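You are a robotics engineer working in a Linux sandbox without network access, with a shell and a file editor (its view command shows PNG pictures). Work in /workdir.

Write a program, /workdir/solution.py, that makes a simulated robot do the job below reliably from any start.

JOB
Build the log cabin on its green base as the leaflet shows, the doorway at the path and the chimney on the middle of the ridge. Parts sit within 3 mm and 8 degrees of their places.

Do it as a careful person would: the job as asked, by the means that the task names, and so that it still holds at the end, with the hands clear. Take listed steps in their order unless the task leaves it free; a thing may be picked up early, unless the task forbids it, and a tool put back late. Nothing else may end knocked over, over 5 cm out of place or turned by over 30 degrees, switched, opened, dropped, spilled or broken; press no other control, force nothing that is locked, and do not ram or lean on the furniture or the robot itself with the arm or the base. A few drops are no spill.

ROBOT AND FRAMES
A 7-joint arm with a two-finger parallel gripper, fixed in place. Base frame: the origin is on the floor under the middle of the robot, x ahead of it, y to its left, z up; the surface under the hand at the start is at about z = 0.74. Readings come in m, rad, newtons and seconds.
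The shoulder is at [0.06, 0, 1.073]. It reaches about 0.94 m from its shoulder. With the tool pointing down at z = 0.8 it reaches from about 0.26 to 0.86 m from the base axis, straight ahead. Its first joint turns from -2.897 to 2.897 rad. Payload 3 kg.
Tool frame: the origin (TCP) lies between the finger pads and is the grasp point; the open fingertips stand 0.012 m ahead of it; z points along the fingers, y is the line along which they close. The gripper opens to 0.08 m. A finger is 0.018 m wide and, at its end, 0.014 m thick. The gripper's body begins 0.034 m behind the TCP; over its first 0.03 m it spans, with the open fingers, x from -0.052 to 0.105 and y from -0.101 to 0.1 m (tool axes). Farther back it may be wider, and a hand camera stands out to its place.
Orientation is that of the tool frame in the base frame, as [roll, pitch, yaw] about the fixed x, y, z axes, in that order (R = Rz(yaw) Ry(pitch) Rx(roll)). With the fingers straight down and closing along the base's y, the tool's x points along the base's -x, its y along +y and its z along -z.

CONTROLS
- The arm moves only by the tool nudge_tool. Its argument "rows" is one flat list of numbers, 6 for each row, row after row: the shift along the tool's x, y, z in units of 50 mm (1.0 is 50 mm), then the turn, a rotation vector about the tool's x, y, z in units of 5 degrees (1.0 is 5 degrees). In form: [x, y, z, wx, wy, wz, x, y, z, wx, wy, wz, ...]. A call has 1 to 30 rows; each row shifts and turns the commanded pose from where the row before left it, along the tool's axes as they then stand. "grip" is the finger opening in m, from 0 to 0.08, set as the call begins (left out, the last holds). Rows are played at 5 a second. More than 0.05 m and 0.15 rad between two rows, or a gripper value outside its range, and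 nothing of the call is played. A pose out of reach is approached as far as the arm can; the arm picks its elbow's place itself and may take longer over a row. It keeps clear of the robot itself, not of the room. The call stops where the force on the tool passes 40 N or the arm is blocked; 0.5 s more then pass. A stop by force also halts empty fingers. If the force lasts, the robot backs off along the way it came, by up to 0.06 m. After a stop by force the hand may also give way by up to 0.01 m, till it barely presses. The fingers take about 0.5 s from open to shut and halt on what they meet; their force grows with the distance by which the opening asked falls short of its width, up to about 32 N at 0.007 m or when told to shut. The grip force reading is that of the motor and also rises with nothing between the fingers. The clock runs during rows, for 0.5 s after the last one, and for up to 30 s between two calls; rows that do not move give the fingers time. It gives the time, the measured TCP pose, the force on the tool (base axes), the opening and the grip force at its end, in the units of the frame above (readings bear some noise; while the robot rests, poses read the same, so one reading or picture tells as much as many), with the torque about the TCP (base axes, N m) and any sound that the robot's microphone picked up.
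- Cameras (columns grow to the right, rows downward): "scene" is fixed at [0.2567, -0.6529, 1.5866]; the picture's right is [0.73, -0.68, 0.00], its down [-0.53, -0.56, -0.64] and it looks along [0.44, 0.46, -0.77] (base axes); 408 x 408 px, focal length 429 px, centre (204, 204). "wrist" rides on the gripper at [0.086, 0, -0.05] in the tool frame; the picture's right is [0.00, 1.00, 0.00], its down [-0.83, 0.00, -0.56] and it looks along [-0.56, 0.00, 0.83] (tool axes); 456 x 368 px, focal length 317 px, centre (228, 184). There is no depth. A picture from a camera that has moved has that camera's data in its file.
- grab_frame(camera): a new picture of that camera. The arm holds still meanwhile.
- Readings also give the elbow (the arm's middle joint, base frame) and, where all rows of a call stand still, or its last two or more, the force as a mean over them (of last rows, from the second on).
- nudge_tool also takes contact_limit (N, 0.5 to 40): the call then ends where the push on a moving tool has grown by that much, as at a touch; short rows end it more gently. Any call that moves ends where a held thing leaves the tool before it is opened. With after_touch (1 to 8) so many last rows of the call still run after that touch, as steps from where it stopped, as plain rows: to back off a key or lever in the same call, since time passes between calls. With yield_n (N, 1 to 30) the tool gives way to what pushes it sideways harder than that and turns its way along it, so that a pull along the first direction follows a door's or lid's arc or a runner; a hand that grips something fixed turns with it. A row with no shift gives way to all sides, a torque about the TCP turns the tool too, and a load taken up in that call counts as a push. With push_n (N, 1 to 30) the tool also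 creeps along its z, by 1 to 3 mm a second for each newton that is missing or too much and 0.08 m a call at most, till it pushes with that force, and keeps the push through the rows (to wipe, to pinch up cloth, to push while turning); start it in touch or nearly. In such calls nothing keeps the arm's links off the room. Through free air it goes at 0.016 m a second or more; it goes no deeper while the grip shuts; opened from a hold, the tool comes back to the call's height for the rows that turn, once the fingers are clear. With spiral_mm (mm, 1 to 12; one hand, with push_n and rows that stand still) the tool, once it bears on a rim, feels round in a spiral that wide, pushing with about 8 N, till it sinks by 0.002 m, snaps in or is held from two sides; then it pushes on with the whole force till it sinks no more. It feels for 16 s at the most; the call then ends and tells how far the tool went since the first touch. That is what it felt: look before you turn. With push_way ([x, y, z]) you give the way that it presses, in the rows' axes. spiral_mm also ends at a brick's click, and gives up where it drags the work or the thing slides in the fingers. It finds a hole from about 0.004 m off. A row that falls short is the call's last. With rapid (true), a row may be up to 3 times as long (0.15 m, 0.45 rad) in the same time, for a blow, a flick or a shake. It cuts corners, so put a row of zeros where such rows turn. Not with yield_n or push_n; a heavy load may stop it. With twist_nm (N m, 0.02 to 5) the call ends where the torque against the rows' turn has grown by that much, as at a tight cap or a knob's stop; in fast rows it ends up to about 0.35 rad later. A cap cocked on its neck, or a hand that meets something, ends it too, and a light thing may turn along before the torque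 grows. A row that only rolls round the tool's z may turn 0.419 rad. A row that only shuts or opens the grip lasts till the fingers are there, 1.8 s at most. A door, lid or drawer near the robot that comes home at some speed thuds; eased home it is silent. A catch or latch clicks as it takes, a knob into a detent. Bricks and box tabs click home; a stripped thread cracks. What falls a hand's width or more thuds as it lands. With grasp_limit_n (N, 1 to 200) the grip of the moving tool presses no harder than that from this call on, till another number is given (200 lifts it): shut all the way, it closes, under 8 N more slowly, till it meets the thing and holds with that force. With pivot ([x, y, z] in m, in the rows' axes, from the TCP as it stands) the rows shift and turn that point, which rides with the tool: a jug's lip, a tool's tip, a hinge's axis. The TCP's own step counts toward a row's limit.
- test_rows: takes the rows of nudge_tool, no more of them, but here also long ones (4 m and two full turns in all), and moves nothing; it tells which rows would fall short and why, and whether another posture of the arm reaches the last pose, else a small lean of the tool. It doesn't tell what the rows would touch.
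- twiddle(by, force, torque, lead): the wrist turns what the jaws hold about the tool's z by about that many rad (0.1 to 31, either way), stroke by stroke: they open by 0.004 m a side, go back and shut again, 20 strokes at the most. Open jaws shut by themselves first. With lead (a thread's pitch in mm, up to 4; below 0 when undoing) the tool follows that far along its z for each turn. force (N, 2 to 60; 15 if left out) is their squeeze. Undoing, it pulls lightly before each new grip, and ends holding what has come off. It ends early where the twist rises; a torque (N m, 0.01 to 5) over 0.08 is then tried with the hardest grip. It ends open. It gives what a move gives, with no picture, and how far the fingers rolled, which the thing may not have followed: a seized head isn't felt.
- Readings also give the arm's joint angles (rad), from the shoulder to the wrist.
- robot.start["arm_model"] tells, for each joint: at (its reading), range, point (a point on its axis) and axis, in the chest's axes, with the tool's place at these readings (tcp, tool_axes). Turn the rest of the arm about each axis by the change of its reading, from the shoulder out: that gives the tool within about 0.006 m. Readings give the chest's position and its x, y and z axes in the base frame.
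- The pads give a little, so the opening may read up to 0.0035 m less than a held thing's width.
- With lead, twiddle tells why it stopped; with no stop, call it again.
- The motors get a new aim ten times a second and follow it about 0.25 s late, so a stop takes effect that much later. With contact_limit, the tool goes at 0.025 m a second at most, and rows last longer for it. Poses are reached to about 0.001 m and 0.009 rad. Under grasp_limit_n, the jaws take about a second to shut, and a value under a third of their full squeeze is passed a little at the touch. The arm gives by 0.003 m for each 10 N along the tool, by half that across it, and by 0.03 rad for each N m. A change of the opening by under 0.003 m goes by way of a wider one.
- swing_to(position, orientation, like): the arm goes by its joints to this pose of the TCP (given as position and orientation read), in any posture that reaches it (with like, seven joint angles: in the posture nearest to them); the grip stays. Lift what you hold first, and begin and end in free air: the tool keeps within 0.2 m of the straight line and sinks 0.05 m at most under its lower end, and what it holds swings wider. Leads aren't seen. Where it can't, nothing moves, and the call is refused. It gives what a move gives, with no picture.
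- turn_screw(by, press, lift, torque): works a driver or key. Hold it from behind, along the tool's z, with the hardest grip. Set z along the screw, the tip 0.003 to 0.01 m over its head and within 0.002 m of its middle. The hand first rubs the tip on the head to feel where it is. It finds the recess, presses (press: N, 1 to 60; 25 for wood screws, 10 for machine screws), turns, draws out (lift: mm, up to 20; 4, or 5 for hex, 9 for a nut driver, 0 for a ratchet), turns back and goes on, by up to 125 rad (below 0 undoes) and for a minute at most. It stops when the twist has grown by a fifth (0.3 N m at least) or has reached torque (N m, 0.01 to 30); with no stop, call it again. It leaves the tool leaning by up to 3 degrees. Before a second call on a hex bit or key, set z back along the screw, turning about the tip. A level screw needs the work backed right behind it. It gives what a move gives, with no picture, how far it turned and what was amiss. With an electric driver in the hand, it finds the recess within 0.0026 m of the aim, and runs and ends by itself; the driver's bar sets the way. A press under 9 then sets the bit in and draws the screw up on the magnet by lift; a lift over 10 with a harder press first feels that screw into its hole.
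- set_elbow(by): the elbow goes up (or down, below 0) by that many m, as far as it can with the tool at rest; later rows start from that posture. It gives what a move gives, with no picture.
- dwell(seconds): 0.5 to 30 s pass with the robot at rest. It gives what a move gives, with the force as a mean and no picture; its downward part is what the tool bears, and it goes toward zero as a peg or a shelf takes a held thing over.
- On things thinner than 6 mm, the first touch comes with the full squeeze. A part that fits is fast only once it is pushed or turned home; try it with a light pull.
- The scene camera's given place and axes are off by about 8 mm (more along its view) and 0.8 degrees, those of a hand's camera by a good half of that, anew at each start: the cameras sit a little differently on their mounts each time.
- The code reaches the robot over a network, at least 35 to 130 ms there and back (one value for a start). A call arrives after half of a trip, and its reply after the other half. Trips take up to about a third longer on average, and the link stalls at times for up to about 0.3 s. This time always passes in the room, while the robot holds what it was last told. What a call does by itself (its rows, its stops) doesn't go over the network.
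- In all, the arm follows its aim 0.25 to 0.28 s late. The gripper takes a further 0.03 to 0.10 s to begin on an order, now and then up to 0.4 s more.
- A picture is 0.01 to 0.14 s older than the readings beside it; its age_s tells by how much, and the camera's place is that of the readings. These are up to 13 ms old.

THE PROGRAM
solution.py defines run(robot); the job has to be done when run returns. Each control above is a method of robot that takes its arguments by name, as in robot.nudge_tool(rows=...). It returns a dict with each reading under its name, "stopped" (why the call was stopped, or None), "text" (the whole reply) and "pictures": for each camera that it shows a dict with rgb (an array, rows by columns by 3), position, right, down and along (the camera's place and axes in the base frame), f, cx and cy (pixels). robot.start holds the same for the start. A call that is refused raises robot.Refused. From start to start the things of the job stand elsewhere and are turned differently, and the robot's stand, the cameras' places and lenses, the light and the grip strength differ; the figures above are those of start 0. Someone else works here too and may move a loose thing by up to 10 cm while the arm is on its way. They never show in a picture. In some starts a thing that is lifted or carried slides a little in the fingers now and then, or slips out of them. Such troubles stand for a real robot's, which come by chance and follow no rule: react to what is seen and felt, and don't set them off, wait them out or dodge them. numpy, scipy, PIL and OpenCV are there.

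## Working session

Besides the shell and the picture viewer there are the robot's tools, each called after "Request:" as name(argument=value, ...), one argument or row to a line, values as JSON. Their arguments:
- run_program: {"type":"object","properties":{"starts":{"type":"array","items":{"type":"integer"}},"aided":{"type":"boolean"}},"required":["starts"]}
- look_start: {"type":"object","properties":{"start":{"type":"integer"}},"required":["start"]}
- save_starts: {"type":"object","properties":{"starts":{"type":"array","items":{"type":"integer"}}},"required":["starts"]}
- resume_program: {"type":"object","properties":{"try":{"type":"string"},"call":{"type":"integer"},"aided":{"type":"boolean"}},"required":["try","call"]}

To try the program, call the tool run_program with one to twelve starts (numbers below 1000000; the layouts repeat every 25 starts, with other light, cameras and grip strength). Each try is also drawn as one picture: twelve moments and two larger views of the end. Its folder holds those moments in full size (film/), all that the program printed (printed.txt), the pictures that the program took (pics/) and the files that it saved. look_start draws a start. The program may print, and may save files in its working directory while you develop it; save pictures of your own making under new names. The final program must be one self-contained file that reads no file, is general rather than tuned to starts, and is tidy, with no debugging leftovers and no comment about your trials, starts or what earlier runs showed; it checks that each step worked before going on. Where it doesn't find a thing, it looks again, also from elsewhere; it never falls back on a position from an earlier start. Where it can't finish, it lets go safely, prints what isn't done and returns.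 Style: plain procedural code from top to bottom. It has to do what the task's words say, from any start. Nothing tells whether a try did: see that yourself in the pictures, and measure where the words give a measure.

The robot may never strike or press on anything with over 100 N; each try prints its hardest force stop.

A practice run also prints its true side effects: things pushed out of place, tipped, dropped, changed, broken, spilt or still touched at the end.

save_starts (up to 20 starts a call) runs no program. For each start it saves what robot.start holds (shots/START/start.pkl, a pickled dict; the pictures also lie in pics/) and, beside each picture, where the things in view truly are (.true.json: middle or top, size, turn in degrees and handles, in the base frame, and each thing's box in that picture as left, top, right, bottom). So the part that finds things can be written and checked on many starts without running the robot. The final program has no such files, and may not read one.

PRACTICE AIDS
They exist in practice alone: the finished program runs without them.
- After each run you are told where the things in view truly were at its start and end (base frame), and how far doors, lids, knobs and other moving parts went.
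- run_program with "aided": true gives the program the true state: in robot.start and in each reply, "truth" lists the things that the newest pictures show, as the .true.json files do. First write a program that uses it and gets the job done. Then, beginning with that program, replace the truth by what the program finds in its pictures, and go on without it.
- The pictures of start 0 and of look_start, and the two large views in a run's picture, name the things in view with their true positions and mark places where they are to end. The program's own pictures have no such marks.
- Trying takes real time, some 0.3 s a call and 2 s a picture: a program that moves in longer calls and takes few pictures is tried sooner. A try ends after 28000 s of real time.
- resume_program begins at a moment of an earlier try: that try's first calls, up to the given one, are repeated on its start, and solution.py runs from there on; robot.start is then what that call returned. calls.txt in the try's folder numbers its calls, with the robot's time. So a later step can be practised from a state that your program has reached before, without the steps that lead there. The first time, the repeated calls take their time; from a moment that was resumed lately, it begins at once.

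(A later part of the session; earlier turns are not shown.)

Request:
run_program(
  starts=[111,113,127,130,131,136,141,143,145,140,144,146],
)

```text
start 111: the program ran to its end; ended at 1153 s after 644 calls; force stops 0; side effects: none; picture: runs/042_start111/film.png
truly, at the start (base frame, m): cabin base middle [0.679, 0.018, 0.757], turned -86.0 degrees; side wall log middle [0.464, 0.289, 0.754], turned -155.0 degrees; side wall log middle [0.591, 0.315, 0.759], turned -86.0 degrees; side wall log middle [0.636, 0.319, 0.759], turned -86.0 degrees; side wall log middle [0.681, 0.322, 0.759], turned -86.0 degrees; side wall log middle [0.74, 0.337, 0.759], turned -72.0 degrees; side wall log middle [0.82, 0.322, 0.747], turned -88.0 degrees; door log middle [0.532, 0.217, 0.755], turned 159.0 degrees; end wall log middle [0.488, -0.21, 0.754], turned 161.0 degrees; door log middle [0.614, 0.181, 0.759], turned -47.0 degrees; end wall log middle [0.597, -0.195, 0.759], turned -87.0 degrees; door log middle [0.712, 0.163, 0.759], turned 18.0 degrees; end wall log middle [0.642, -0.193, 0.759], turned -87.0 degrees; door log middle [0.795, 0.192, 0.759], turned 61.0 degrees; end wall log middle [0.687, -0.191, 0.759], turned -87.0 degrees; cabin gable middle [0.38, -0.262, 0.762], turned 117.0 degrees
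truly, at the end (base frame, m): cabin base middle [0.679, 0.018, 0.757], turned -86.0 degrees; side wall log middle [0.69, 0.059, 0.803], turned -177.0 degrees; side wall log middle [0.69, 0.06, 0.783], turned -177.0 degrees; side wall log middle [0.696, -0.021, 0.803], turned -177.0 degrees; side wall log middle [0.696, -0.021, 0.783], turned -176.0 degrees; side wall log middle [0.696, -0.02, 0.822], turned -177.0 degrees; side wall log middle [0.691, 0.06, 0.822], turned -177.0 degrees; door log middle [0.62, 0.055, 0.793], turned 94.0 degrees; end wall log middle [0.764, 0.024, 0.774], turned -86.0 degrees; door log middle [0.62, 0.055, 0.774], turned -87.0 degrees; end wall log middle [0.764, 0.024, 0.793], turned -86.0 degrees; door log middle [0.625, -0.025, 0.774], turned -86.0 degrees; end wall log middle [0.764, 0.024, 0.812], turned -86.0 degrees; door log middle [0.625, -0.025, 0.793], turned 94.0 degrees; end wall log middle [0.622, 0.015, 0.812], turned -86.0 degrees; cabin gable middle [0.764, 0.024, 0.843], turned -86.0 degrees
The cabin is built.

start 113: the program ran to its end; ended at 6388 s after 1779 calls; force stops 19, the hardest at 40 N; side effects: none; picture: runs/042_start113/film.png
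truly, at the start (base frame, m): cabin base middle [0.479, 0.57, 0.757], turned -41.0 degrees; side wall log middle [0.127, 0.543, 0.75], turned -53.0 degrees; side wall log middle [0.205, 0.718, 0.759], turned -45.0 degrees; side wall log middle [0.237, 0.75, 0.759], turned -45.0 degrees; side wall log middle [0.245, 0.806, 0.759], turned -54.0 degrees; side wall log middle [0.3, 0.814, 0.759], turned -45.0 degrees; side wall log middle [0.344, 0.829, 0.759], turned 138.0 degrees; door log middle [0.159, 0.598, 0.75], turned 161.0 degrees; end wall log middle [0.522, 0.344, 0.759], turned -45.0 degrees; door log middle [0.321, 0.634, 0.759], turned 70.0 degrees; end wall log middle [0.554, 0.375, 0.759], turned -45.0 degrees; door log middle [0.376, 0.686, 0.759], turned -45.0 degrees; end wall log middle [0.586, 0.407, 0.759], turned -45.0 degrees; door log middle [0.429, 0.706, 0.759], turned 159.0 degrees; end wall log middle [0.618, 0.439, 0.759], turned -45.0 degrees; cabin gable middle [0.65, 0.47, 0.77], turned -45.0 degrees
truly, at the end (base frame, m): cabin base middle [0.479, 0.57, 0.757], turned -41.0 degrees; side wall log middle [0.52, 0.555, 0.783], turned -131.0 degrees; side wall log middle [0.46, 0.608, 0.783], turned -131.0 degrees; side wall log middle [0.52, 0.555, 0.803], turned -132.0 degrees; side wall log middle [0.46, 0.608, 0.803], turned -132.0 degrees; side wall log middle [0.519, 0.555, 0.822], turned -132.0 degrees; side wall log middle [0.46, 0.608, 0.822], turned 48.0 degrees; door log middle [0.412, 0.554, 0.774], turned 139.0 degrees; end wall log middle [0.537, 0.634, 0.793], turned -41.0 degrees; door log middle [0.473, 0.502, 0.774], turned -41.0 degrees; end wall log middle [0.537, 0.634, 0.774], turned -41.0 degrees; door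 log middle [0.473, 0.502, 0.793], turned -41.0 degrees; end wall log middle [0.443, 0.528, 0.812], turned -41.0 degrees; door log middle [0.412, 0.555, 0.793], turned 139.0 degrees; end wall log middle [0.537, 0.634, 0.812], turned -41.0 degrees; cabin gable middle [0.536, 0.634, 0.843], turned -42.0 degrees
Not done. Still to be placed: chimney

start 127: the program ran to its end; ended at 1295 s after 735 calls; force stops 0; side effects: none; picture: runs/042_start127/film.png
truly, at the start (base frame, m): cabin base middle [0.627, 0.016, 0.757], turned -88.0 degrees; side wall log middle [0.427, 0.357, 0.755], turned -176.0 degrees; side wall log middle [0.553, 0.315, 0.759], turned -93.0 degrees; side wall log middle [0.598, 0.313, 0.759], turned -93.0 degrees; side wall log middle [0.642, 0.311, 0.759], turned -93.0 degrees; side wall log middle [0.687, 0.308, 0.759], turned -93.0 degrees; side wall log middle [0.732, 0.306, 0.759], turned -93.0 degrees; door log middle [0.458, 0.142, 0.747], turned -59.0 degrees; end wall log middle [0.507, -0.179, 0.759], turned -90.0 degrees; door log middle [0.57, 0.156, 0.759], turned -120.0 degrees; end wall log middle [0.552, -0.179, 0.759], turned -90.0 degrees; door log middle [0.66, 0.141, 0.759], turned 16.0 degrees; end wall log middle [0.603, -0.157, 0.759], turned 102.0 degrees; door log middle [0.716, 0.178, 0.759], turned 122.0 degrees; end wall log middle [0.642, -0.179, 0.759], turned -90.0 degrees; cabin gable middle [0.789, -0.183, 0.759], turned -98.0 degrees
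truly, at the end (base frame, m): cabin base middle [0.627, 0.016, 0.757], turned -88.0 degrees; side wall log middle [0.643, -0.024, 0.822], turned -178.0 degrees; side wall log middle [0.64, 0.056, 0.803], turned -178.0 degrees; side wall log middle [0.64, 0.056, 0.822], turned -178.0 degrees; side wall log middle [0.64, 0.056, 0.783], turned -178.0 degrees; side wall log middle [0.644, -0.024, 0.783], turned -177.0 degrees; side wall log middle [0.643, -0.024, 0.803], turned -178.0 degrees; door log middle [0.572, -0.026, 0.793], turned -88.0 degrees; end wall log middle [0.713, 0.019, 0.793], turned -88.0 degrees; door log middle [0.569, 0.054, 0.793], turned -88.0 degrees; end wall log middle [0.713, 0.019, 0.774], turned -87.0 degrees; end wall log middle [0.571, 0.013, 0.812], turned 92.0 degrees; door log middle [0.569, 0.054, 0.774], turned 92.0 degrees; end wall log middle [0.713, 0.019, 0.812], turned -88.0 degrees; cabin gable middle [0.57, 0.013, 0.843], turned 92.0 degrees; roof panel middle [0.641, 0.049, 0.853], turned -178.0 degrees
The cabin is built.

start 130: the program ran to its end; ended at 1081 s after 605 calls; force stops 0; side effects: none; picture: runs/042_start130/film.png
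truly, at the start (base frame, m): cabin base middle [0.624, -0.041, 0.757], turned -89.0 degrees; side wall log middle [0.425, 0.302, 0.754], turned 40.0 degrees; side wall log middle [0.553, 0.263, 0.759], turned -90.0 degrees; side wall log middle [0.598, 0.263, 0.759], turned -90.0 degrees; side wall log middle [0.63, 0.273, 0.759], turned 86.0 degrees; side wall log middle [0.688, 0.263, 0.759], turned -90.0 degrees; side wall log middle [0.733, 0.263, 0.759], turned -90.0 degrees; door log middle [0.416, 0.17, 0.75], turned -50.0 degrees; end wall log middle [0.508, -0.229, 0.759], turned -90.0 degrees; door log middle [0.572, 0.134, 0.759], turned 34.0 degrees; end wall log middle [0.553, -0.229, 0.759], turned -90.0 degrees; door log middle [0.636, 0.082, 0.755], turned 124.0 degrees; end wall log middle [0.604, -0.245, 0.759], turned 94.0 degrees; door log middle [0.728, 0.117, 0.759], turned -139.0 degrees; end wall log middle [0.643, -0.229, 0.759], turned -90.0 degrees; cabin gable middle [0.688, -0.229, 0.77], turned -90.0 degrees
truly, at the end (base frame, m): cabin base middle [0.624, -0.04, 0.757], turned -89.0 degrees; side wall log middle [0.638, -0.001, 0.783], turned 1.0 degrees; side wall log middle [0.639, -0.081, 0.803], turned -179.0 degrees; side wall log middle [0.638, 0.0, 0.822], turned 1.0 degrees; side wall log middle [0.639, -0.081, 0.783], turned -179.0 degrees; side wall log middle [0.639, -0.001, 0.803], turned -179.0 degrees; door log middle [0.568, -0.082, 0.793], turned -89.0 degrees; end wall log middle [0.709, -0.039, 0.774], turned -89.0 degrees; end wall log middle [0.71, -0.04, 0.793], turned -89.0 degrees; door log middle [0.567, -0.002, 0.793], turned -89.0 degrees; end wall log middle [0.568, -0.042, 0.812], turned 91.0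 degrees; door log middle [0.567, -0.001, 0.774], turned 91.0 degrees; end wall log middle [0.71, -0.039, 0.812], turned 91.0 degrees; cabin gable middle [0.71, -0.038, 0.843], turned -89.0 degrees; roof panel middle [0.638, -0.007, 0.853], turned 1.0 degrees; cabin gable middle [0.568, -0.041, 0.843], turned -89.0 degrees
The arm keeps its posture.
The cabin is built.

start 131: the program ran to its end; ended at 839 s after 474 calls; force stops 1, the hardest at 40 N; side effects: none; picture: runs/042_start131/film.png
truly, at the start (base frame, m): cabin base middle [0.678, -0.039, 0.757], turned -90.0 degrees; side wall log middle [0.436, 0.245, 0.75], turned -102.0 degrees; side wall log middle [0.574, 0.284, 0.759], turned -92.0 degrees; side wall log middle [0.624, 0.294, 0.759], turned 92.0 degrees; side wall log middle [0.665, 0.284, 0.759], turned -79.0 degrees; side wall log middle [0.715, 0.313, 0.759], turned -95.0 degrees; side wall log middle [0.769, 0.267, 0.759], turned -88.0 degrees; door log middle [0.492, 0.144, 0.75], turned -89.0 degrees; end wall log middle [0.518, -0.234, 0.757], turned -11.0 degrees; door log middle [0.63, 0.119, 0.759], turned -88.0 degrees; end wall log middle [0.603, -0.229, 0.759], turned -90.0 degrees; door log middle [0.708, 0.132, 0.759], turned -162.0 degrees; end wall log middle [0.648, -0.229, 0.759], turned -90.0 degrees; door log middle [0.768, 0.146, 0.759], turned 19.0 degrees; end wall log middle [0.693, -0.229, 0.759], turned -90.0 degrees; cabin gable middle [0.738, -0.229, 0.77], turned -90.0 degrees
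truly, at the end (base frame, m): cabin base middle [0.678, -0.039, 0.757], turned -90.0 degrees; side wall log middle [0.695, 0.002, 0.803], turned 180.0 degrees; side wall log middle [0.694, -0.079, 0.783], turned 180.0 degrees; side wall log middle [0.695, 0.002, 0.822], turned 0.0 degrees; side wall log middle [0.695, -0.077, 0.822], turned 179.0 degrees; side wall log middle [0.694, 0.001, 0.783], turned 180.0 degrees; side wall log middle [0.695, -0.078, 0.803], turned 180.0 degrees; door log middle [0.623, 0.001, 0.774], turned -90.0 degrees; end wall log middle [0.765, -0.039, 0.793], turned 90.0 degrees; door log middle [0.622, -0.079, 0.774], turned -90.0 degrees; end wall log middle [0.624, -0.037, 0.812], turned -90.0 degrees; door log middle [0.623, -0.078, 0.793], turned -90.0 degrees; end wall log middle [0.764, -0.039, 0.774], turned -90.0 degrees; door log middle [0.624, 0.002, 0.793], turned -90.0 degrees; end wall log middle [0.766, -0.038, 0.812], turned -90.0 degrees; cabin gable middle [0.766, -0.038, 0.844], turned -91.0 degrees
Not done. Still to be placed: gable, roof panel, roof panel, chimney

start 136: the program ran to its end; ended at 1029 s after 607 calls; force stops 0; side effects: none; picture: runs/042_start136/film.png
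truly, at the start (base frame, m): cabin base middle [0.679, 0.018, 0.757], turned -86.0 degrees; side wall log middle [0.464, 0.289, 0.754], turned -155.0 degrees; side wall log middle [0.591, 0.316, 0.759], turned -86.0 degrees; side wall log middle [0.636, 0.319, 0.759], turned -86.0 degrees; side wall log middle [0.681, 0.322, 0.759], turned -86.0 degrees; side wall log middle [0.74, 0.338, 0.759], turned -72.0 degrees; side wall log middle [0.82, 0.323, 0.747], turned -88.0 degrees; door log middle [0.532, 0.217, 0.755], turned 159.0 degrees; end wall log middle [0.488, -0.21, 0.754], turned 161.0 degrees; door log middle [0.614, 0.181, 0.759], turned -47.0 degrees; end wall log middle [0.597, -0.195, 0.759], turned -87.0 degrees; door log middle [0.712, 0.163, 0.759], turned 18.0 degrees; end wall log middle [0.642, -0.193, 0.759], turned -87.0 degrees; door log middle [0.795, 0.192, 0.759], turned 61.0 degrees; end wall log middle [0.687, -0.191, 0.759], turned -87.0 degrees; cabin gable middle [0.38, -0.262, 0.762], turned 117.0 degrees
truly, at the end (base frame, m): cabin base middle [0.679, 0.018, 0.757], turned -86.0 degrees; side wall log middle [0.696, -0.02, 0.803], turned -176.0 degrees; side wall log middle [0.691, 0.059, 0.803], turned -177.0 degrees; side wall log middle [0.696, -0.021, 0.783], turned -176.0 degrees; side wall log middle [0.692, 0.059, 0.783], turned -176.0 degrees; side wall log middle [0.696, -0.021, 0.822], turned -177.0 degrees; side wall log middle [0.691, 0.059, 0.822], turned -177.0 degrees; door log middle [0.621, 0.055, 0.793], turned 93.0 degrees; end wall log middle [0.765, 0.023, 0.793], turned -87.0 degrees; door log middle [0.626, -0.025, 0.774], turned -86.0 degrees; end wall log middle [0.764, 0.023, 0.812], turned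 -86.0 degrees; door log middle [0.62, 0.054, 0.774], turned -86.0 degrees; end wall log middle [0.622, 0.015, 0.812], turned -87.0 degrees; door log middle [0.625, -0.025, 0.793], turned 93.0 degrees; end wall log middle [0.765, 0.024, 0.774], turned -86.0 degrees; cabin gable middle [0.764, 0.023, 0.843], turned -86.0 degrees
The cabin is built.

start 141: the program ran to its end; ended at 1233 s after 670 calls; force stops 0; side effects: none; picture: runs/042_start141/film.png
truly, at the start (base frame, m): cabin base middle [0.692, 0.019, 0.757], turned -94.0 degrees; side wall log middle [0.496, 0.349, 0.756], turned 29.0 degrees; side wall log middle [0.602, 0.313, 0.759], turned -90.0 degrees; side wall log middle [0.647, 0.313, 0.759], turned -90.0 degrees; side wall log middle [0.692, 0.313, 0.759], turned -90.0 degrees; side wall log middle [0.737, 0.313, 0.759], turned -90.0 degrees; side wall log middle [0.837, 0.404, 0.747], turned -63.0 degrees; door log middle [0.588, 0.183, 0.759], turned -25.0 degrees; end wall log middle [0.491, -0.147, 0.75], turned -101.0 degrees; door log middle [0.639, 0.169, 0.759], turned -90.0 degrees; end wall log middle [0.589, -0.192, 0.759], turned 67.0 degrees; door log middle [0.747, 0.183, 0.759], turned -22.0 degrees; end wall log middle [0.648, -0.179, 0.759], turned -90.0 degrees; door log middle [0.803, 0.159, 0.759], turned 68.0 degrees; end wall log middle [0.693, -0.179, 0.759], turned -90.0 degrees; cabin gable middle [0.739, -0.166, 0.77], turned -86.0 degrees
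truly, at the end (base frame, m): cabin base middle [0.692, 0.019, 0.757], turned -94.0 degrees; side wall log middle [0.704, -0.022, 0.783], turned -4.0 degrees; side wall log middle [0.704, -0.022, 0.822], turned 176.0 degrees; side wall log middle [0.704, -0.021, 0.803], turned 176.0 degrees; side wall log middle [0.71, 0.058, 0.783], turned 176.0 degrees; side wall log middle [0.71, 0.058, 0.803], turned 176.0 degrees; side wall log middle [0.709, 0.058, 0.822], turned -4.0 degrees; door log middle [0.633, -0.016, 0.793], turned -94.0 degrees; end wall log middle [0.778, 0.014, 0.793], turned -94.0 degrees; door log middle [0.639, 0.063, 0.774], turned -94.0 degrees; end wall log middle [0.778, 0.014, 0.774], turned 86.0 degrees; door log middle [0.633, -0.016, 0.774], turned -94.0 degrees; end wall log middle [0.636, 0.023, 0.812], turned -94.0 degrees; door log middle [0.639, 0.063, 0.793], turned 86.0 degrees; end wall log middle [0.778, 0.014, 0.812], turned -94.0 degrees; cabin gable middle [0.778, 0.013, 0.843], turned -94.0 degrees
The arm keeps its posture.
The arm keeps its posture.
The cabin is built.

start 143: the program ran to its end; ended at 1192 s after 574 calls; force stops 0; side effects: none; picture: runs/042_start143/film.png
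truly, at the start (base frame, m): cabin base middle [0.565, 0.445, 0.757], turned -47.0 degrees; side wall log middle [0.272, 0.595, 0.759], turned -46.0 degrees; side wall log middle [0.304, 0.626, 0.759], turned -46.0 degrees; side wall log middle [0.336, 0.657, 0.759], turned -46.0 degrees; side wall log middle [0.369, 0.689, 0.759], turned -46.0 degrees; side wall log middle [0.401, 0.72, 0.759], turned -46.0 degrees; side wall log middle [0.434, 0.751, 0.759], turned -46.0 degrees; end wall log middle [0.6, 0.211, 0.75], turned -46.0 degrees; door log middle [0.426, 0.522, 0.759], turned 141.0 degrees; end wall log middle [0.659, 0.264, 0.759], turned -45.0 degrees; door log middle [0.492, 0.598, 0.759], turned -117.0 degrees; end wall log middle [0.69, 0.296, 0.759], turned -45.0 degrees; door log middle [0.527, 0.664, 0.759], turned -30.0 degrees; end wall log middle [0.722, 0.328, 0.759], turned -45.0 degrees; cabin gable middle [0.647, 0.227, 0.77], turned 140.0 degrees; roof panel middle [0.815, 0.237, 0.76], turned 45.0 degrees
truly, at the end (base frame, m): cabin base middle [0.565, 0.445, 0.757], turned -47.0 degrees; side wall log middle [0.549, 0.484, 0.803], turned -136.0 degrees; side wall log middle [0.604, 0.426, 0.803], turned -136.0 degrees; side wall log middle [0.548, 0.484, 0.783], turned -136.0 degrees; side wall log middle [0.604, 0.427, 0.783], turned -137.0 degrees; side wall log middle [0.604, 0.427, 0.822], turned -137.0 degrees; door log middle [0.552, 0.377, 0.793], turned 134.0 degrees; end wall log middle [0.525, 0.407, 0.812], turned -47.0 degrees; door log middle [0.497, 0.435, 0.774], turned 133.0 degrees; end wall log middle [0.628, 0.504, 0.812], turned 134.0 degrees; door log middle [0.552, 0.378, 0.774], turned 133.0 degrees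; end wall log middle [0.628, 0.504, 0.793], turned -47.0 degrees; door log middle [0.497, 0.435, 0.793], turned -47.0 degrees; end wall log middle [0.628, 0.504, 0.774], turned -46.0 degrees; cabin gable middle [0.628, 0.505, 0.843], turned 133.0 degrees; roof panel middle [0.553, 0.48, 0.853], turned 43.0 degrees
The cabin is built.

start 145: the program ran to its end; ended at 1033 s after 626 calls; force stops 0; side effects: none; picture: runs/042_start145/film.png
truly, at the start (base frame, m): cabin base middle [0.656, -0.033, 0.757], turned -92.0 degrees; side wall log middle [0.48, 0.255, 0.754], turned 49.0 degrees; side wall log middle [0.593, 0.28, 0.759], turned -92.0 degrees; side wall log middle [0.638, 0.278, 0.759], turned -92.0 degrees; side wall log middle [0.683, 0.277, 0.759], turned -92.0 degrees; side wall log middle [0.728, 0.275, 0.759], turned -92.0 degrees; side wall log middle [0.773, 0.274, 0.759], turned -92.0 degrees; door log middle [0.535, 0.126, 0.759], turned 102.0 degrees; end wall log middle [0.557, -0.229, 0.759], turned -90.0 degrees; door log middle [0.597, 0.128, 0.759], turned -61.0 degrees; end wall log middle [0.602, -0.229, 0.759], turned -90.0 degrees; door log middle [0.716, 0.082, 0.747], turned -2.0 degrees; end wall log middle [0.647, -0.229, 0.759], turned -90.0 degrees; door log middle [0.767, 0.15, 0.759], turned 122.0 degrees; end wall log middle [0.692, -0.229, 0.759], turned -90.0 degrees; cabin gable middle [0.767, -0.194, 0.77], turned -51.0 degrees
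truly, at the end (base frame, m): cabin base middle [0.656, -0.033, 0.757], turned -91.0 degrees; side wall log middle [0.67, -0.074, 0.803], turned -1.0 degrees; side wall log middle [0.67, -0.073, 0.822], turned 179.0 degrees; side wall log middle [0.67, -0.073, 0.783], turned 179.0 degrees; side wall log middle [0.672, 0.007, 0.783], turned 179.0 degrees; side wall log middle [0.673, 0.006, 0.803], turned 179.0 degrees; side wall log middle [0.672, 0.007, 0.822], turned 179.0 degrees; door log middle [0.599, -0.071, 0.793], turned 88.0 degrees; end wall log middle [0.742, -0.035, 0.793], turned -91.0 degrees; door log middle [0.599, -0.072, 0.774], turned -91.0 degrees; end wall log middle [0.742, -0.035, 0.774], turned -92.0 degrees; door log middle [0.601, 0.009, 0.793], turned 89.0 degrees; end wall log middle [0.6, -0.032, 0.812], turned -92.0 degrees; door log middle [0.601, 0.008, 0.774], turned 89.0 degrees; end wall log middle [0.743, -0.035, 0.812], turned -91.0 degrees; cabin gable middle [0.6, -0.031, 0.843], turned 89.0 degrees
The cabin is built.

start 140: the program ran to its end; ended at 886 s after 531 calls; force stops 0; side effects: none; picture: runs/042_start140/film.png
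truly, at the start (base frame, m): cabin base middle [0.567, -0.022, 0.757], turned 90.0 degrees; side wall log middle [0.464, 0.243, 0.75], turned 82.0 degrees; side wall log middle [0.553, 0.263, 0.759], turned -90.0 degrees; side wall log middle [0.598, 0.263, 0.759], turned -90.0 degrees; side wall log middle [0.643, 0.263, 0.759], turned -90.0 degrees; side wall log middle [0.797, 0.303, 0.755], turned -45.0 degrees; door log middle [0.527, 0.119, 0.759], turned -90.0 degrees; end wall log middle [0.471, -0.158, 0.757], turned 171.0 degrees; door log middle [0.575, 0.137, 0.759], turned 119.0 degrees; end wall log middle [0.552, -0.229, 0.759], turned -90.0 degrees; end wall log middle [0.597, -0.229, 0.759], turned -90.0 degrees; end wall log middle [0.642, -0.229, 0.759], turned -90.0 degrees; cabin gable middle [0.687, -0.229, 0.77], turned -90.0 degrees; roof panel middle [0.644, -0.359, 0.76], turned 0.0 degrees; cabin gable middle [0.732, -0.229, 0.77], turned -90.0 degrees; roof panel middle [0.627, -0.482, 0.76], turned -7.0 degrees
truly, at the end (base frame, m): cabin base middle [0.567, -0.022, 0.757], turned 90.0 degrees; side wall log middle [0.552, 0.018, 0.822], turned 0.0 degrees; side wall log middle [0.552, -0.062, 0.783], turned -180.0 degrees; side wall log middle [0.552, 0.018, 0.783], turned -179.0 degrees; side wall log middle [0.552, -0.062, 0.803], turned -180.0 degrees; side wall log middle [0.552, 0.018, 0.803], turned 0.0 degrees; side wall log middle [0.552, -0.062, 0.822], turned 0.0 degrees; end wall log middle [0.481, -0.023, 0.812], turned -90.0 degrees; door log middle [0.623, 0.019, 0.793], turned 90.0 degrees; end wall log middle [0.481, -0.022, 0.774], turned -89.0 degrees; door log middle [0.623, 0.019, 0.774], turned -90.0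 degrees; end wall log middle [0.481, -0.023, 0.793], turned -90.0 degrees; end wall log middle [0.623, -0.022, 0.812], turned -90.0 degrees; cabin gable middle [0.481, -0.023, 0.843], turned -90.0 degrees; roof panel middle [0.551, 0.011, 0.853], turned 0.0 degrees; cabin gable middle [0.623, -0.022, 0.843], turned -90.0 degrees
The cabin is built.

start 144: the program ran to its end; ended at 949 s after 565 calls; force stops 0; side effects: none; picture: runs/042_start144/film.png
truly, at the start (base frame, m): cabin base middle [0.568, 0.444, 0.757], turned -44.0 degrees; side wall log middle [0.238, 0.562, 0.756], turned 100.0 degrees; side wall log middle [0.311, 0.612, 0.759], turned -45.0 degrees; side wall log middle [0.346, 0.659, 0.759], turned 133.0 degrees; side wall log middle [0.374, 0.676, 0.759], turned -45.0 degrees; side wall log middle [0.406, 0.708, 0.759], turned -45.0 degrees; side wall log middle [0.487, 0.781, 0.755], turned 13.0 degrees; door log middle [0.394, 0.492, 0.759], turned -45.0 degrees; end wall log middle [0.615, 0.231, 0.759], turned 136.0 degrees; door log middle [0.433, 0.57, 0.759], turned 27.0 degrees; end wall log middle [0.659, 0.264, 0.759], turned -45.0 degrees; door log middle [0.482, 0.547, 0.759], turned 27.0 degrees; end wall log middle [0.69, 0.296, 0.759], turned -45.0 degrees; door log middle [0.537, 0.647, 0.759], turned 128.0 degrees; end wall log middle [0.722, 0.328, 0.759], turned -45.0 degrees; cabin gable middle [0.494, 0.189, 0.762], turned -152.0 degrees
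truly, at the end (base frame, m): cabin base middle [0.568, 0.444, 0.757], turned -44.0 degrees; side wall log middle [0.551, 0.484, 0.783], turned 46.0 degrees; side wall log middle [0.55, 0.483, 0.803], turned -135.0 degrees; side wall log middle [0.551, 0.483, 0.822], turned 46.0 degrees; end wall log middle [0.629, 0.506, 0.774], turned 136.0 degrees; end wall log middle [0.529, 0.405, 0.812], turned -45.0 degrees; door log middle [0.501, 0.433, 0.774], turned -44.0 degrees; end wall log middle [0.629, 0.506, 0.812], turned -45.0 degrees; door log middle [0.501, 0.433, 0.793], turned 136.0 degrees; end wall log middle [0.629, 0.506, 0.793], turned -44.0 degrees; cabin gable middle [0.63, 0.506, 0.843], turned -44.0 degrees; roof panel middle [0.604, 0.432, 0.853], turned -135.0 degrees; cabin gable middle [0.53, 0.405, 0.843], turned -44.0 degrees; roof panel middle [0.557, 0.479, 0.853], turned -135.0 degrees; chimney middle [0.579, 0.455, 0.884], turned -45.0 degrees; wall log board middle [0.385, 0.633, 0.744], turned -45.0 degrees
The cabin is built.

start 146: the program ran to its end; ended at 875 s after 486 calls; force stops 1, the hardest at 40 N; side effects: none; picture: runs/042_start146/film.png
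truly, at the start (base frame, m): cabin base middle [0.684, 0.013, 0.757], turned -89.0 degrees; side wall log middle [0.487, 0.309, 0.755], turned 8.0 degrees; side wall log middle [0.603, 0.313, 0.759], turned -90.0 degrees; side wall log middle [0.648, 0.313, 0.759], turned -90.0 degrees; side wall log middle [0.693, 0.313, 0.759], turned -90.0 degrees; side wall log middle [0.738, 0.313, 0.759], turned -90.0 degrees; side wall log middle [0.804, 0.34, 0.759], turned -112.0 degrees; door log middle [0.547, 0.164, 0.759], turned -161.0 degrees; end wall log middle [0.519, -0.188, 0.756], turned 47.0 degrees; door log middle [0.621, 0.176, 0.759], turned -151.0 degrees; end wall log middle [0.602, -0.179, 0.759], turned -90.0 degrees; door log middle [0.701, 0.169, 0.759], turned -90.0 degrees; end wall log middle [0.647, -0.179, 0.759], turned -90.0 degrees; door log middle [0.772, 0.138, 0.756], turned 102.0 degrees; end wall log middle [0.692, -0.179, 0.759], turned -90.0 degrees; cabin gable middle [0.737, -0.179, 0.77], turned -90.0 degrees
truly, at the end (base frame, m): cabin base middle [0.684, 0.013, 0.757], turned -88.0 degrees; side wall log middle [0.698, 0.054, 0.803], turned 1.0 degrees; side wall log middle [0.7, -0.026, 0.822], turned -178.0 degrees; side wall log middle [0.698, 0.053, 0.783], turned -179.0 degrees; side wall log middle [0.701, -0.027, 0.783], turned -178.0 degrees; side wall log middle [0.7, -0.027, 0.803], turned -178.0 degrees; side wall log middle [0.698, 0.054, 0.822], turned -178.0 degrees; door log middle [0.628, 0.051, 0.774], turned 92.0 degrees; end wall log middle [0.628, 0.011, 0.812], turned 92.0 degrees; door log middle [0.629, -0.029, 0.793], turned 91.0 degrees; end wall log middle [0.771, 0.016, 0.774], turned -88.0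 degrees; door log middle [0.63, -0.029, 0.774], turned -88.0 degrees; end wall log middle [0.77, 0.015, 0.793], turned -88.0 degrees; door log middle [0.627, 0.052, 0.793], turned -89.0 degrees; end wall log middle [0.77, 0.016, 0.812], turned -88.0 degrees; cabin gable middle [0.77, 0.016, 0.843], turned -88.0 degrees
The cabin is built.
```

```bash
cd /workdir; cp -r src tmp/src_042; grep -c "" runs/042_*/log.txt; grep -H "FORCE\|REFUSED\|CRASH\|WRONG" runs/042_*/log.txt | cut -c1-220 | head -50; echo; ./lg.sh 042_start131 | cut -c1-400 | tail -12
```

```text
runs/042_start111/log.txt:449
runs/042_start113/log.txt:2683
runs/042_start127/log.txt:548
runs/042_start130/log.txt:444
runs/042_start131/log.txt:364
runs/042_start136/log.txt:406
runs/042_start140/log.txt:376
runs/042_start141/log.txt:467
runs/042_start143/log.txt:554
runs/042_start144/log.txt:377
runs/042_start145/log.txt:446
runs/042_start146/log.txt:352
runs/042_start113/log.txt:   FORCE 1390.9 stopped in row 20: the force on the tool passed its limit at 40 N (the readings are from after the stop); the commanded pose is now the measured one [-0.4, 0.2, 1.0] [791.4 175.8
runs/042_start113/log.txt:   FORCE 1619.6 stopped in row 17: the force on the tool passed its limit at 40 N (the readings are from after the stop); the commanded pose is now the measured one [-0.2, 0.9, 0.5] [788.7 161. 
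runs/042_start113/log.txt:   FORCE 1872.2 stopped in row 17: the force on the tool passed its limit at 40 N (the readings are from after the stop); the commanded pose is now the measured one [-1.0, 0.5, 2.7] [790.2 163.1
runs/042_start113/log.txt:   FORCE 2122.8 stopped in row 17: the force on the tool passed its limit at 40 N (the readings are from after the stop); the commanded pose is now the measured one [-0.3, 1.8, -0.5] [796.5 187.
runs/042_start113/log.txt:   FORCE 2360.2 stopped in row 18: the force on the tool passed its limit at 40 N (the readings are from after the stop); the commanded pose is now the measured one [-2.0, -0.7, 1.1] [776.5 134.
runs/042_start113/log.txt:   FORCE 2597.3 stopped in row 17: the force on the tool passed its limit at 40 N (the readings are from after the stop); the commanded pose is now the measured one [-1.1, 0.0, 0.2] [781.7 155.4
runs/042_start113/log.txt:   FORCE 2846.3 stopped in row 18: the force on the tool passed its limit at 40 N (the readings are from after the stop); the commanded pose is now the measured one [-1.4, -0.4, 3.2] [781.6 146.
runs/042_start113/log.txt:   FORCE 3083.7 stopped in row 17: the force on the tool passed its limit at 40 N (the readings are from after the stop); the commanded pose is now the measured one [-1.2, 0.8, 0.1] [788.7 170. 
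runs/042_start113/log.txt:   FORCE 3320.4 stopped in row 18: the force on the tool passed its limit at 40 N (the readings are from after the stop); the commanded pose is now the measured one [-1.0, -0.1, 0.5] [779.3 139.
runs/042_start113/log.txt:   FORCE 3493.7 stopped in row 16: the force on the tool passed its limit at 40 N (the readings are from after the stop); the commanded pose is now the measured one [-0.6, 1.5, 1.9] [776.5 129. 
runs/042_start113/log.txt:   FORCE 3738.3 stopped in row 18: the force on the tool passed its limit at 40 N (the readings are from after the stop); the commanded pose is now the measured one [0.1, 0.0, 0.6] [778.8 145.4 
runs/042_start113/log.txt:   FORCE 3973.1 stopped in row 17: the force on the tool passed its limit at 40 N (the readings are from after the stop); the commanded pose is now the measured one [-1.3, 0.4, 0.7] [789.6 179. 
runs/042_start113/log.txt:   FORCE 4218.4 stopped in row 3: the force on the tool passed its limit at 40 N (the readings are from after the stop); the commanded pose is now the measured one [-0.7, -0.3, 0.4] [793.6 186.2
runs/042_start113/log.txt:   FORCE 4446.7 stopped in row 17: the force on the tool passed its limit at 40 N (the readings are from after the stop); the commanded pose is now the measured one [-0.6, 0.1, 2.4] [788.8 158.7
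runs/042_start113/log.txt:   FORCE 4692.6 stopped in row 18: the force on the tool passed its limit at 40 N (the readings are from after the stop); the commanded pose is now the measured one [-0.8, 0.6, 0.1] [771.1 111.2
runs/042_start113/log.txt:   FORCE 4924.6 stopped in row 18: the force on the tool passed its limit at 40 N (the readings are from after the stop); the commanded pose is now the measured one [0.4, -0.2, -0.6] [781.4 153.
runs/042_start113/log.txt:   FORCE 5149.4 stopped in row 16: the force on the tool passed its limit at 40 N (the readings are from after the stop); the commanded pose is now the measured one [-1.1, 0.3, 0.2] [797.9 200.8
runs/042_start113/log.txt:   FORCE 5378.5 stopped in row 2: the force on the tool passed its limit at 40 N (the readings are from after the stop); the commanded pose is now the measured one [0.8, -0.2, 0.2] [783.7 177.2 
runs/042_start113/log.txt:   FORCE 5610.0 stopped in row 17: the force on the tool passed its limit at 40 N (the readings are from after the stop); the commanded pose is now the measured one [-1.4, 0.3, 1.4] [793.3 192. 
runs/042_start130/log.txt:   REFUSED swing [2.5 0.4 -2.6 2.3 0.2 1.2 -0.2]
runs/042_start131/log.txt:   FORCE 685.5 stopped in row 9: the arm was blocked (forearm on something outside); the commanded pose is now the measured one [-0.6, -0.1, 0.1] [809.5 -227.7 782.]
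runs/042_start131/log.txt:   FORCE 723.6 stopped in row 17: the force on the tool passed its limit at 40 N (the readings are from after the stop); the commanded pose is now the measured one [0.6, 0.6, 0.8] [830.8 -336.6 
runs/042_start141/log.txt:   REFUSED swing [2.6 0.4 -2.7 2.3 0.2 1.2 -0.2]
runs/042_start141/log.txt:   REFUSED swing [2.5 0.4 -2.6 2.3 0.2 1.2 -0.2]
runs/042_start144/log.txt:   WRONG [4]
runs/042_start146/log.txt:   FORCE 309.3 stopped in row 7: the force on the tool passed its limit at 40 N (the readings are from after the stop); the commanded pose is now the measured one [-1.1, 0.4, 2.2] [498.4 180.3 7

0d t57 (630,118): c1=90 c2=79 h3=60 S3.5 R-0.1 k4=78
2e t148 (647,-229): c9=89 c10=82 h11=74 S3.8 R-0.2 k12=81
3s t183 (574,283): c13=83 c14=87 h15=81 S4.7 R0.7 k16=77
5d t252 (707,131)*: c21=90 c22=88 aside h23=92 h24=90 S0.0 ?25 ?26 seen door log [632.6 123.7 758.9] 0.79
5d t290 (768,145): c27=0(3/1) blocked [0.1 -0.7 -50.6 -0.1 0.1 -0.2] [0.6, -0.7, 0.9] ?28 ?29 seen door log [723.4 117.3 759.4] 0.76
6d t333 (723,117): c34=86 c35=70 h36=60 S3.3 R0.0 k37=74
11e t497 (692,-229): c54=89 c55=88 h56=68 S-0.1 k57=66 k58=63
15g t631 (803,-219)*: c71=83 aside h72=92(1/8) SHORT [-0.5 0.7 0.1 1.5 -0. 0.8 -1.8] [722. -300. 865.3] stopped in row 8: the held thing left th DROPPED 647.4 [722. -300. 865.3] 0.0 ?73 ?74 seen gable [804.6 -228.2 756.8] 0.92 k75=86 k76=81
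15g t668 (804,-228) up0.1,-1.0*: c77=68 FORCE 685.5 stopped in row 9: the arm was blocked (forearm on something outside); the commanded pose is now the measured one [-0.6, -0.1, 0.1] [809.5 -227.7 782.] stroke [-24. 120.8 0.1] [-0.6, -0.1, 0.1] stopped in row 9: the arm was blocked (forearm on something ?78 ?79 seen gable [807.2 -225.9 756.7] 0.87
15g t695 (807,-225) up0.0,-1.0*: c80=79 FORCE 723.6 stopped in row 17: the force on the tool passed its limit at 40 N (the readings are from after the stop); the commanded pose is now the measured one [0.6, 0.6, 0.8] [830.8 -336.6 769.2] stroke [0. 10.9 -10.1] [0.6, 0.6, 0.8] stopped in row 17: the force on the tool passed its limit at ?81 ?82 seen gable [828. -322.8 748.6] 0.89
15r t730 (694,-359)*: c83=93 c84=91 aside h85=90 h86=93 S-0.0 ?87 ?88 seen roof panel [392.6 -437.5 753.3] 0.86 seen roof panel [684.7 -512.9 757.9] 0.82 seen roof panel [393.5 -437.2 753.] 0.81 seen gable [828.5 -322.9 748.1] 0.9 seen chimney [1077. -368.7 762.5] 0.81 ?89 ?90
END 839.2 side 0.45 [1.9 1.3 -0.7] 0.3 | side 0.44 [1.8 1.1 -0.3] 0.3 | end 0.49 [2. -2.2 -0.5] 0.2 | end 0.39 [0.8 -2.7 -0.9] 0.1 | side 0.59 [2.3 1.9 -0.3] 0.5 | side 0.58 [2.1 1.1 -0.4] 0.4 | gabl 0.88 [1.1 -2.1 -0.] 0.3
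```

```bash
cd /workdir && ./lg.sh 042_start113 | cut -c1-420 | head -40
```

```text
cal [0.02 0.03 0. 0.03 0.01 0. 0.82 0.83 0.81 0.85 0.85 0.75] miss chimney [930.2 64.1 761.1] 0.55 0 survey miss chimney [994.4 594.9 761.4] 0.48
found 18 mount [-3. 3.2 -10.6 -0.3 -0.4 0.6] [489.2 580.5 763.3]
0d t117 (320,632): c1=75 c2=62 h3=52 S3.5 R-0.1 k4=81
6d t326 (428,704): c25=65 c26=57 h27=59 S4.0 R3.8 R-0.6 k28=60
12s t512 (300,813)*: c49=75 aside h50=86(1/6) h51=88 S0.7 ?52 ?53 seen side log [278.1 688.1 756.4] 0.78 miss chimney [539.4 747.8 760.8] 0.43 miss chimney [471.8 831.9 753.8] 0.43 ?54 miss chimney [539.4 747.8 760.8] 0.43 miss chimney [471.5 831.5 753.9] 0.43 ?55 miss chimney [472. 831.7 754.1] 0.44 miss chimney [985.9 610.2 759.9] 0.41 miss chimney [1104.2 352.7 760.2] 0.41 miss chimney [994.1 592.1 762.9] 0.42
13s t795 (344,828)*: c60=75 aside h61=63(6/17) h62=88(3/1) S0.8 ?63 ?64 seen side log [255.6 726.2 757.3] 0.76 miss chimney [539.8 751.5 760.8] 0.68 miss chimney [462.7 829.1 760.] 0.44 ?65 miss chimney [462.9 829.1 760.] 0.44 miss chimney [462.7 829. 760.1] 0.44 miss chimney [565.3 725.2 755.5] 0.43 ?66 miss chimney [603.9 688.7 753.9] 0.48 miss chimney [996.3 594.6 760.2] 0.44 miss chimney [574.7 148.5 760.8] 0.42 
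15g t1112 (681,500)*: c75=87 aside h76=90(2/8) h77=93 S0.6 ?78 ?79 seen gable [178.3 537.8 759.8] 0.89 ?80 ?81 miss chimney [802.2 2.6 760.7] 0.46
15g t1284 (178,537): c82=95 c83=94 h84=94 S4.2 R0.8 k85=84
17r t1384 (801,206): FORCE 1390.9 stopped in row 20: the force on the tool passed its limit at 40 N (the readings are from after the stop); the commanded pose is now the measured one [-0.4, 0.2, 1.0] [791.4 175.8 836.2] SHORT [0.4 0.9 -0.3 1.3 0.4 0.9 -1.2] [791.4 175.8 836.2] stopped in row 20: the force on the tool blocked [-3. -0.6 -71.2 -0.3 -0. -0.1] [-0.4, 0.2, 1.0] stopped in row 20: the force on the tool ?90 
17r t1584 (801,206): FORCE 1619.6 stopped in row 17: the force on the tool passed its limit at 40 N (the readings are from after the stop); the commanded pose is now the measured one [-0.2, 0.9, 0.5] [788.7 161. 833.7] SHORT [0.4 0.9 -0.3 1.4 0.4 0.8 -1.3] [788.7 161. 833.7] stopped in row 17: the force on the tool blocked [-5.5 -2.8 -70.2 1.5 -0.2 0.1] [-0.2, 0.9, 0.5] stopped in row 17: the force on the tool ?94 ?9
17r t1837 (800,206): FORCE 1872.2 stopped in row 17: the force on the tool passed its limit at 40 N (the readings are from after the stop); the commanded pose is now the measured one [-1.0, 0.5, 2.7] [790.2 163.1 837.5] SHORT [0.1 0.8 0.1 1.5 0.3 0.7 -1.3] [790.2 163.1 837.5] stopped in row 17: the force on the tool blocked [-5.3 -3.8 -71.4 1.7 -0.2 0.1] [-1.0, 0.5, 2.7] stopped in row 17: the force on the tool ?98 ?
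17r t2088 (801,206): FORCE 2122.8 stopped in row 17: the force on the tool passed its limit at 40 N (the readings are from after the stop); the commanded pose is now the measured one [-0.3, 1.8, -0.5] [796.5 187.3 828.6] SHORT [0.1 1. 0.2 1.1 -0.3 1.1 -0.9] [796.5 187.3 828.6] stopped in row 17: the force on the tool blocked [-2.4 -2.3 -61.9 0.6 -0.4 -0.] [-0.3, 1.8, -0.5] stopped in row 17: the force on the tool ?10
17r t2325 (801,206): FORCE 2360.2 stopped in row 18: the force on the tool passed its limit at 40 N (the readings are from after the stop); the commanded pose is now the measured one [-2.0, -0.7, 1.1] [776.5 134.5 836.] SHORT [0.1 0.8 0. 1.5 0.1 0.8 -1.1] [776.5 134.5 836.] stopped in row 18: the force on the tool blocked [-1.7 0.8 -75.2 0. -0.1 0.] [-2.0, -0.7, 1.1] stopped in row 18: the force on the tool ?106 ?107
17r t2562 (800,205): FORCE 2597.3 stopped in row 17: the force on the tool passed its limit at 40 N (the readings are from after the stop); the commanded pose is now the measured one [-1.1, 0.0, 0.2] [781.7 155.4 844.3] SHORT [0.2 0.8 -0. 1.5 0.6 0.7 -1.6] [781.7 155.4 844.3] stopped in row 17: the force on the tool blocked [-13.4 1.8 -79.7 0.4 -0.1 0.1] [-1.1, 0.0, 0.2] stopped in row 17: the force on the tool ?110 
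17r t2811 (800,206): FORCE 2846.3 stopped in row 18: the force on the tool passed its limit at 40 N (the readings are from after the stop); the commanded pose is now the measured one [-1.4, -0.4, 3.2] [781.6 146.5 839.] SHORT [-0.1 0.8 0.3 1.5 -0. 0.7 -1.1] [781.6 146.5 839.] stopped in row 18: the force on the tool blocked [-4.5 -0.6 -74.8 0.6 0.1 0.2] [-1.4, -0.4, 3.2] stopped in row 18: the force on the tool ?114 
17r t3049 (800,206): FORCE 3083.7 stopped in row 17: the force on the tool passed its limit at 40 N (the readings are from after the stop); the commanded pose is now the measured one [-1.2, 0.8, 0.1] [788.7 170. 834.2] SHORT [0.3 0.9 -0. 1.2 -0. 1. -1.] [788.7 170. 834.2] stopped in row 17: the force on the tool blocked [-0. -0.3 -68. 0. -0.2 -0.2] [-1.2, 0.8, 0.1] stopped in row 17: the force on the tool ?118 ?119 s
17r t3286 (801,206): FORCE 3320.4 stopped in row 18: the force on the tool passed its limit at 40 N (the readings are from after the stop); the commanded pose is now the measured one [-1.0, -0.1, 0.5] [779.3 139. 855.2] SHORT [0.2 0.8 -0. 1.6 0.6 0.7 -1.6] [779.3 139. 855.2] stopped in row 18: the force on the tool blocked [-18.5 -0.8 -90.8 -0.3 0.4 0.3] [-1.0, -0.1, 0.5] stopped in row 18: the force on the tool ?122
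17r t3466 (800,206): FORCE 3493.7 stopped in row 16: the force on the tool passed its limit at 40 N (the readings are from after the stop); the commanded pose is now the measured one [-0.6, 1.5, 1.9] [776.5 129. 838.5] SHORT [0.3 0.8 -0.2 1.5 0.5 0.7 -1.5] [776.5 129. 838.5] stopped in row 16: the force on the tool blocked [-11.5 -1. -75. 0.7 0.4 0.] [-0.6, 1.5, 1.9] stopped in row 16: the force on the tool ?126 ?127
17r t3703 (801,206): FORCE 3738.3 stopped in row 18: the force on the tool passed its limit at 40 N (the readings are from after the stop); the commanded pose is now the measured one [0.1, 0.0, 0.6] [778.8 145.4 835.5] SHORT [0.1 0.9 0.2 1.3 -0.3 1. -0.9] [778.8 145.4 835.5] stopped in row 18: the force on the tool blocked [1.3 1.9 -72.3 0.2 -0.3 0.2] [0.1, 0.0, 0.6] stopped in row 18: the force on the tool ?130 ?131
17r t3938 (800,206): FORCE 3973.1 stopped in row 17: the force on the tool passed its limit at 40 N (the readings are from after the stop); the commanded pose is now the measured one [-1.3, 0.4, 0.7] [789.6 179. 821.1] SHORT [0.4 1.1 -0.1 1. -0.1 1.2 -0.9] [789.6 179. 821.1] stopped in row 17: the force on the tool blocked [1.3 1.9 -56.8 0.8 0.2 0.] [-1.3, 0.4, 0.7] stopped in row 17: the force on the tool ?134 ?135 
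17r t4182 (801,206): c138=83 FORCE 4218.4 stopped in row 3: the force on the tool passed its limit at 40 N (the readings are from after the stop); the commanded pose is now the measured one [-0.7, -0.3, 0.4] [793.6 186.2 791.] blocked [1.6 0.9 -23.9 0.4 -0.3 0.3] [-0.7, -0.3, 0.4] stopped in row 3: the force on the tool ?139 ?140 seen roof panel [800.9 206.2 755.8] 0.86 miss chimney [912.6 -1.1 749.5] 0.52 ?141 ?142 
17r t4412 (800,206): FORCE 4446.7 stopped in row 17: the force on the tool passed its limit at 40 N (the readings are from after the stop); the commanded pose is now the measured one [-0.6, 0.1, 2.4] [788.8 158.7 834.8] SHORT [0.2 0.9 -0. 1.4 0.1 0.8 -1.1] [788.8 158.7 834.8] stopped in row 17: the force on the tool blocked [-3. -3.4 -63.9 1.1 -0.3 -0.1] [-0.6, 0.1, 2.4] stopped in row 17: the force on the tool ?143 
17r t4658 (800,206): FORCE 4692.6 stopped in row 18: the force on the tool passed its limit at 40 N (the readings are from after the stop); the commanded pose is now the measured one [-0.8, 0.6, 0.1] [771.1 111.2 865.2] SHORT [-0.4 0.8 0.5 1.7 0.1 0.6 -1.3] [771.1 111.2 865.2] stopped in row 18: the force on the tool blocked [-20.5 -1.8 -103.6 0.1 0.3 0.] [-0.8, 0.6, 0.1] stopped in row 18: the force on the tool ?147
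17r t4889 (800,206): FORCE 4924.6 stopped in row 18: the force on the tool passed its limit at 40 N (the readings are from after the stop); the commanded pose is now the measured one [0.4, -0.2, -0.6] [781.4 153.9 836.] SHORT [0.4 1. -0.2 1.2 -0.1 1.1 -0.9] [781.4 153.9 836.] stopped in row 18: the force on the tool blocked [7.1 2.1 -73. 0.6 0.2 -0.1] [0.4, -0.2, -0.6] stopped in row 18: the force on the tool ?151 ?1
17r t5116 (800,205)*: FORCE 5149.4 stopped in row 16: the force on the tool passed its limit at 40 N (the readings are from after the stop); the commanded pose is now the measured one [-1.1, 0.3, 0.2] [797.9 200.8 820.4] SHORT [0.4 1. -0.2 1.2 0.3 0.9 -1.2] [797.9 200.8 820.4] stopped in row 16: the force on the tool blocked [-0.2 0.2 -54.2 -0.2 0.3 0.1] [-1.1, 0.3, 0.2] stopped in row 16: the force on the tool ?155 
17r t5342 (800,206)*: c159=87 FORCE 5378.5 stopped in row 2: the force on the tool passed its limit at 40 N (the readings are from after the stop); the commanded pose is now the measured one [0.8, -0.2, 0.2] [783.7 177.2 811.1] blocked [0.2 0.2 -44. 0.6 -0. 0.2] [0.8, -0.2, 0.2] stopped in row 2: the force on the tool ?160 ?161 seen roof panel [800.9 206.1 755.2] 0.85 miss chimney [949.2 93.3 760.4] 0.45 miss chimney
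17r t5575 (800,206)*: FORCE 5610.0 stopped in row 17: the force on the tool passed its limit at 40 N (the readings are from after the stop); the commanded pose is now the measured one [-1.4, 0.3, 1.4] [793.3 192. 836.1] SHORT [0.4 0.9 -0.2 1.4 0.6 0.8 -1.4] [793.3 192. 836.1] stopped in row 17: the force on the tool blocked [-4.9 1.9 -67.8 0.2 -0.1 0.3] [-1.4, 0.3, 1.4] stopped in row 17: the force on the tool ?164 ?
17r t5812 (800,206)*: c168=91 c169=81 aside h170=79 h171=80 S-0.1 ?172 ?173 seen roof panel [651.6 347.1 759.9] 0.87 miss chimney [718.9 522.8 760.8] 0.43 ?174 ?175 miss chimney [665.7 629.1 761.4] 0.51 miss chimney [994.8 595.5 761.3] 0.48 miss chimney [347.2 1223.4 760.2] 0.42 miss chimney [884.1 88. 761.3] 0.68 miss chimney [884.1 88. 761.3] 0.69 miss chimney [1105.2 352.5 761.4] 0.42
17r t6032 (651,347): c176=88 c177=93 h178=79 S-0.2 k179=66 k180=72 miss chimney [986.5 608.5 760.2] 0.47 miss chimney [971.8 134.6 760.8] 0.42 miss chimney [889.3 29. 760.6] 0.47 miss chimney [889.3 28.9 760.7] 0.47 miss chimney [971.6 134.3 761.] 0.42 miss chimney [876.3 36.1 760.5] 0.43 ?181 ?182 miss chimney [520.8 774.2 760.4] 0.42 miss chimney [463.9 832.3 753.9] 0.56 ?183 miss chimney [469.9 822.6 760.8] 0.49 m
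END 6387.8 end 0.40 [-0.2 -0.3 0.1] 0.3 | side 0.18 [0.6 -2.1 -0.3] 0.1 | side 0.21 [-0.8 1.5 -0.5] 2.7 | gabl 0.69 [0.2 0.2 0.8] 0.4 | gabl 0.59 [0.7 -0. 0.4] 0.3 | roof 0.74 [0.5 -0.3 0.5] 0.4 | roof 0.76 [0.7 0.9 0.3] 0.4
```

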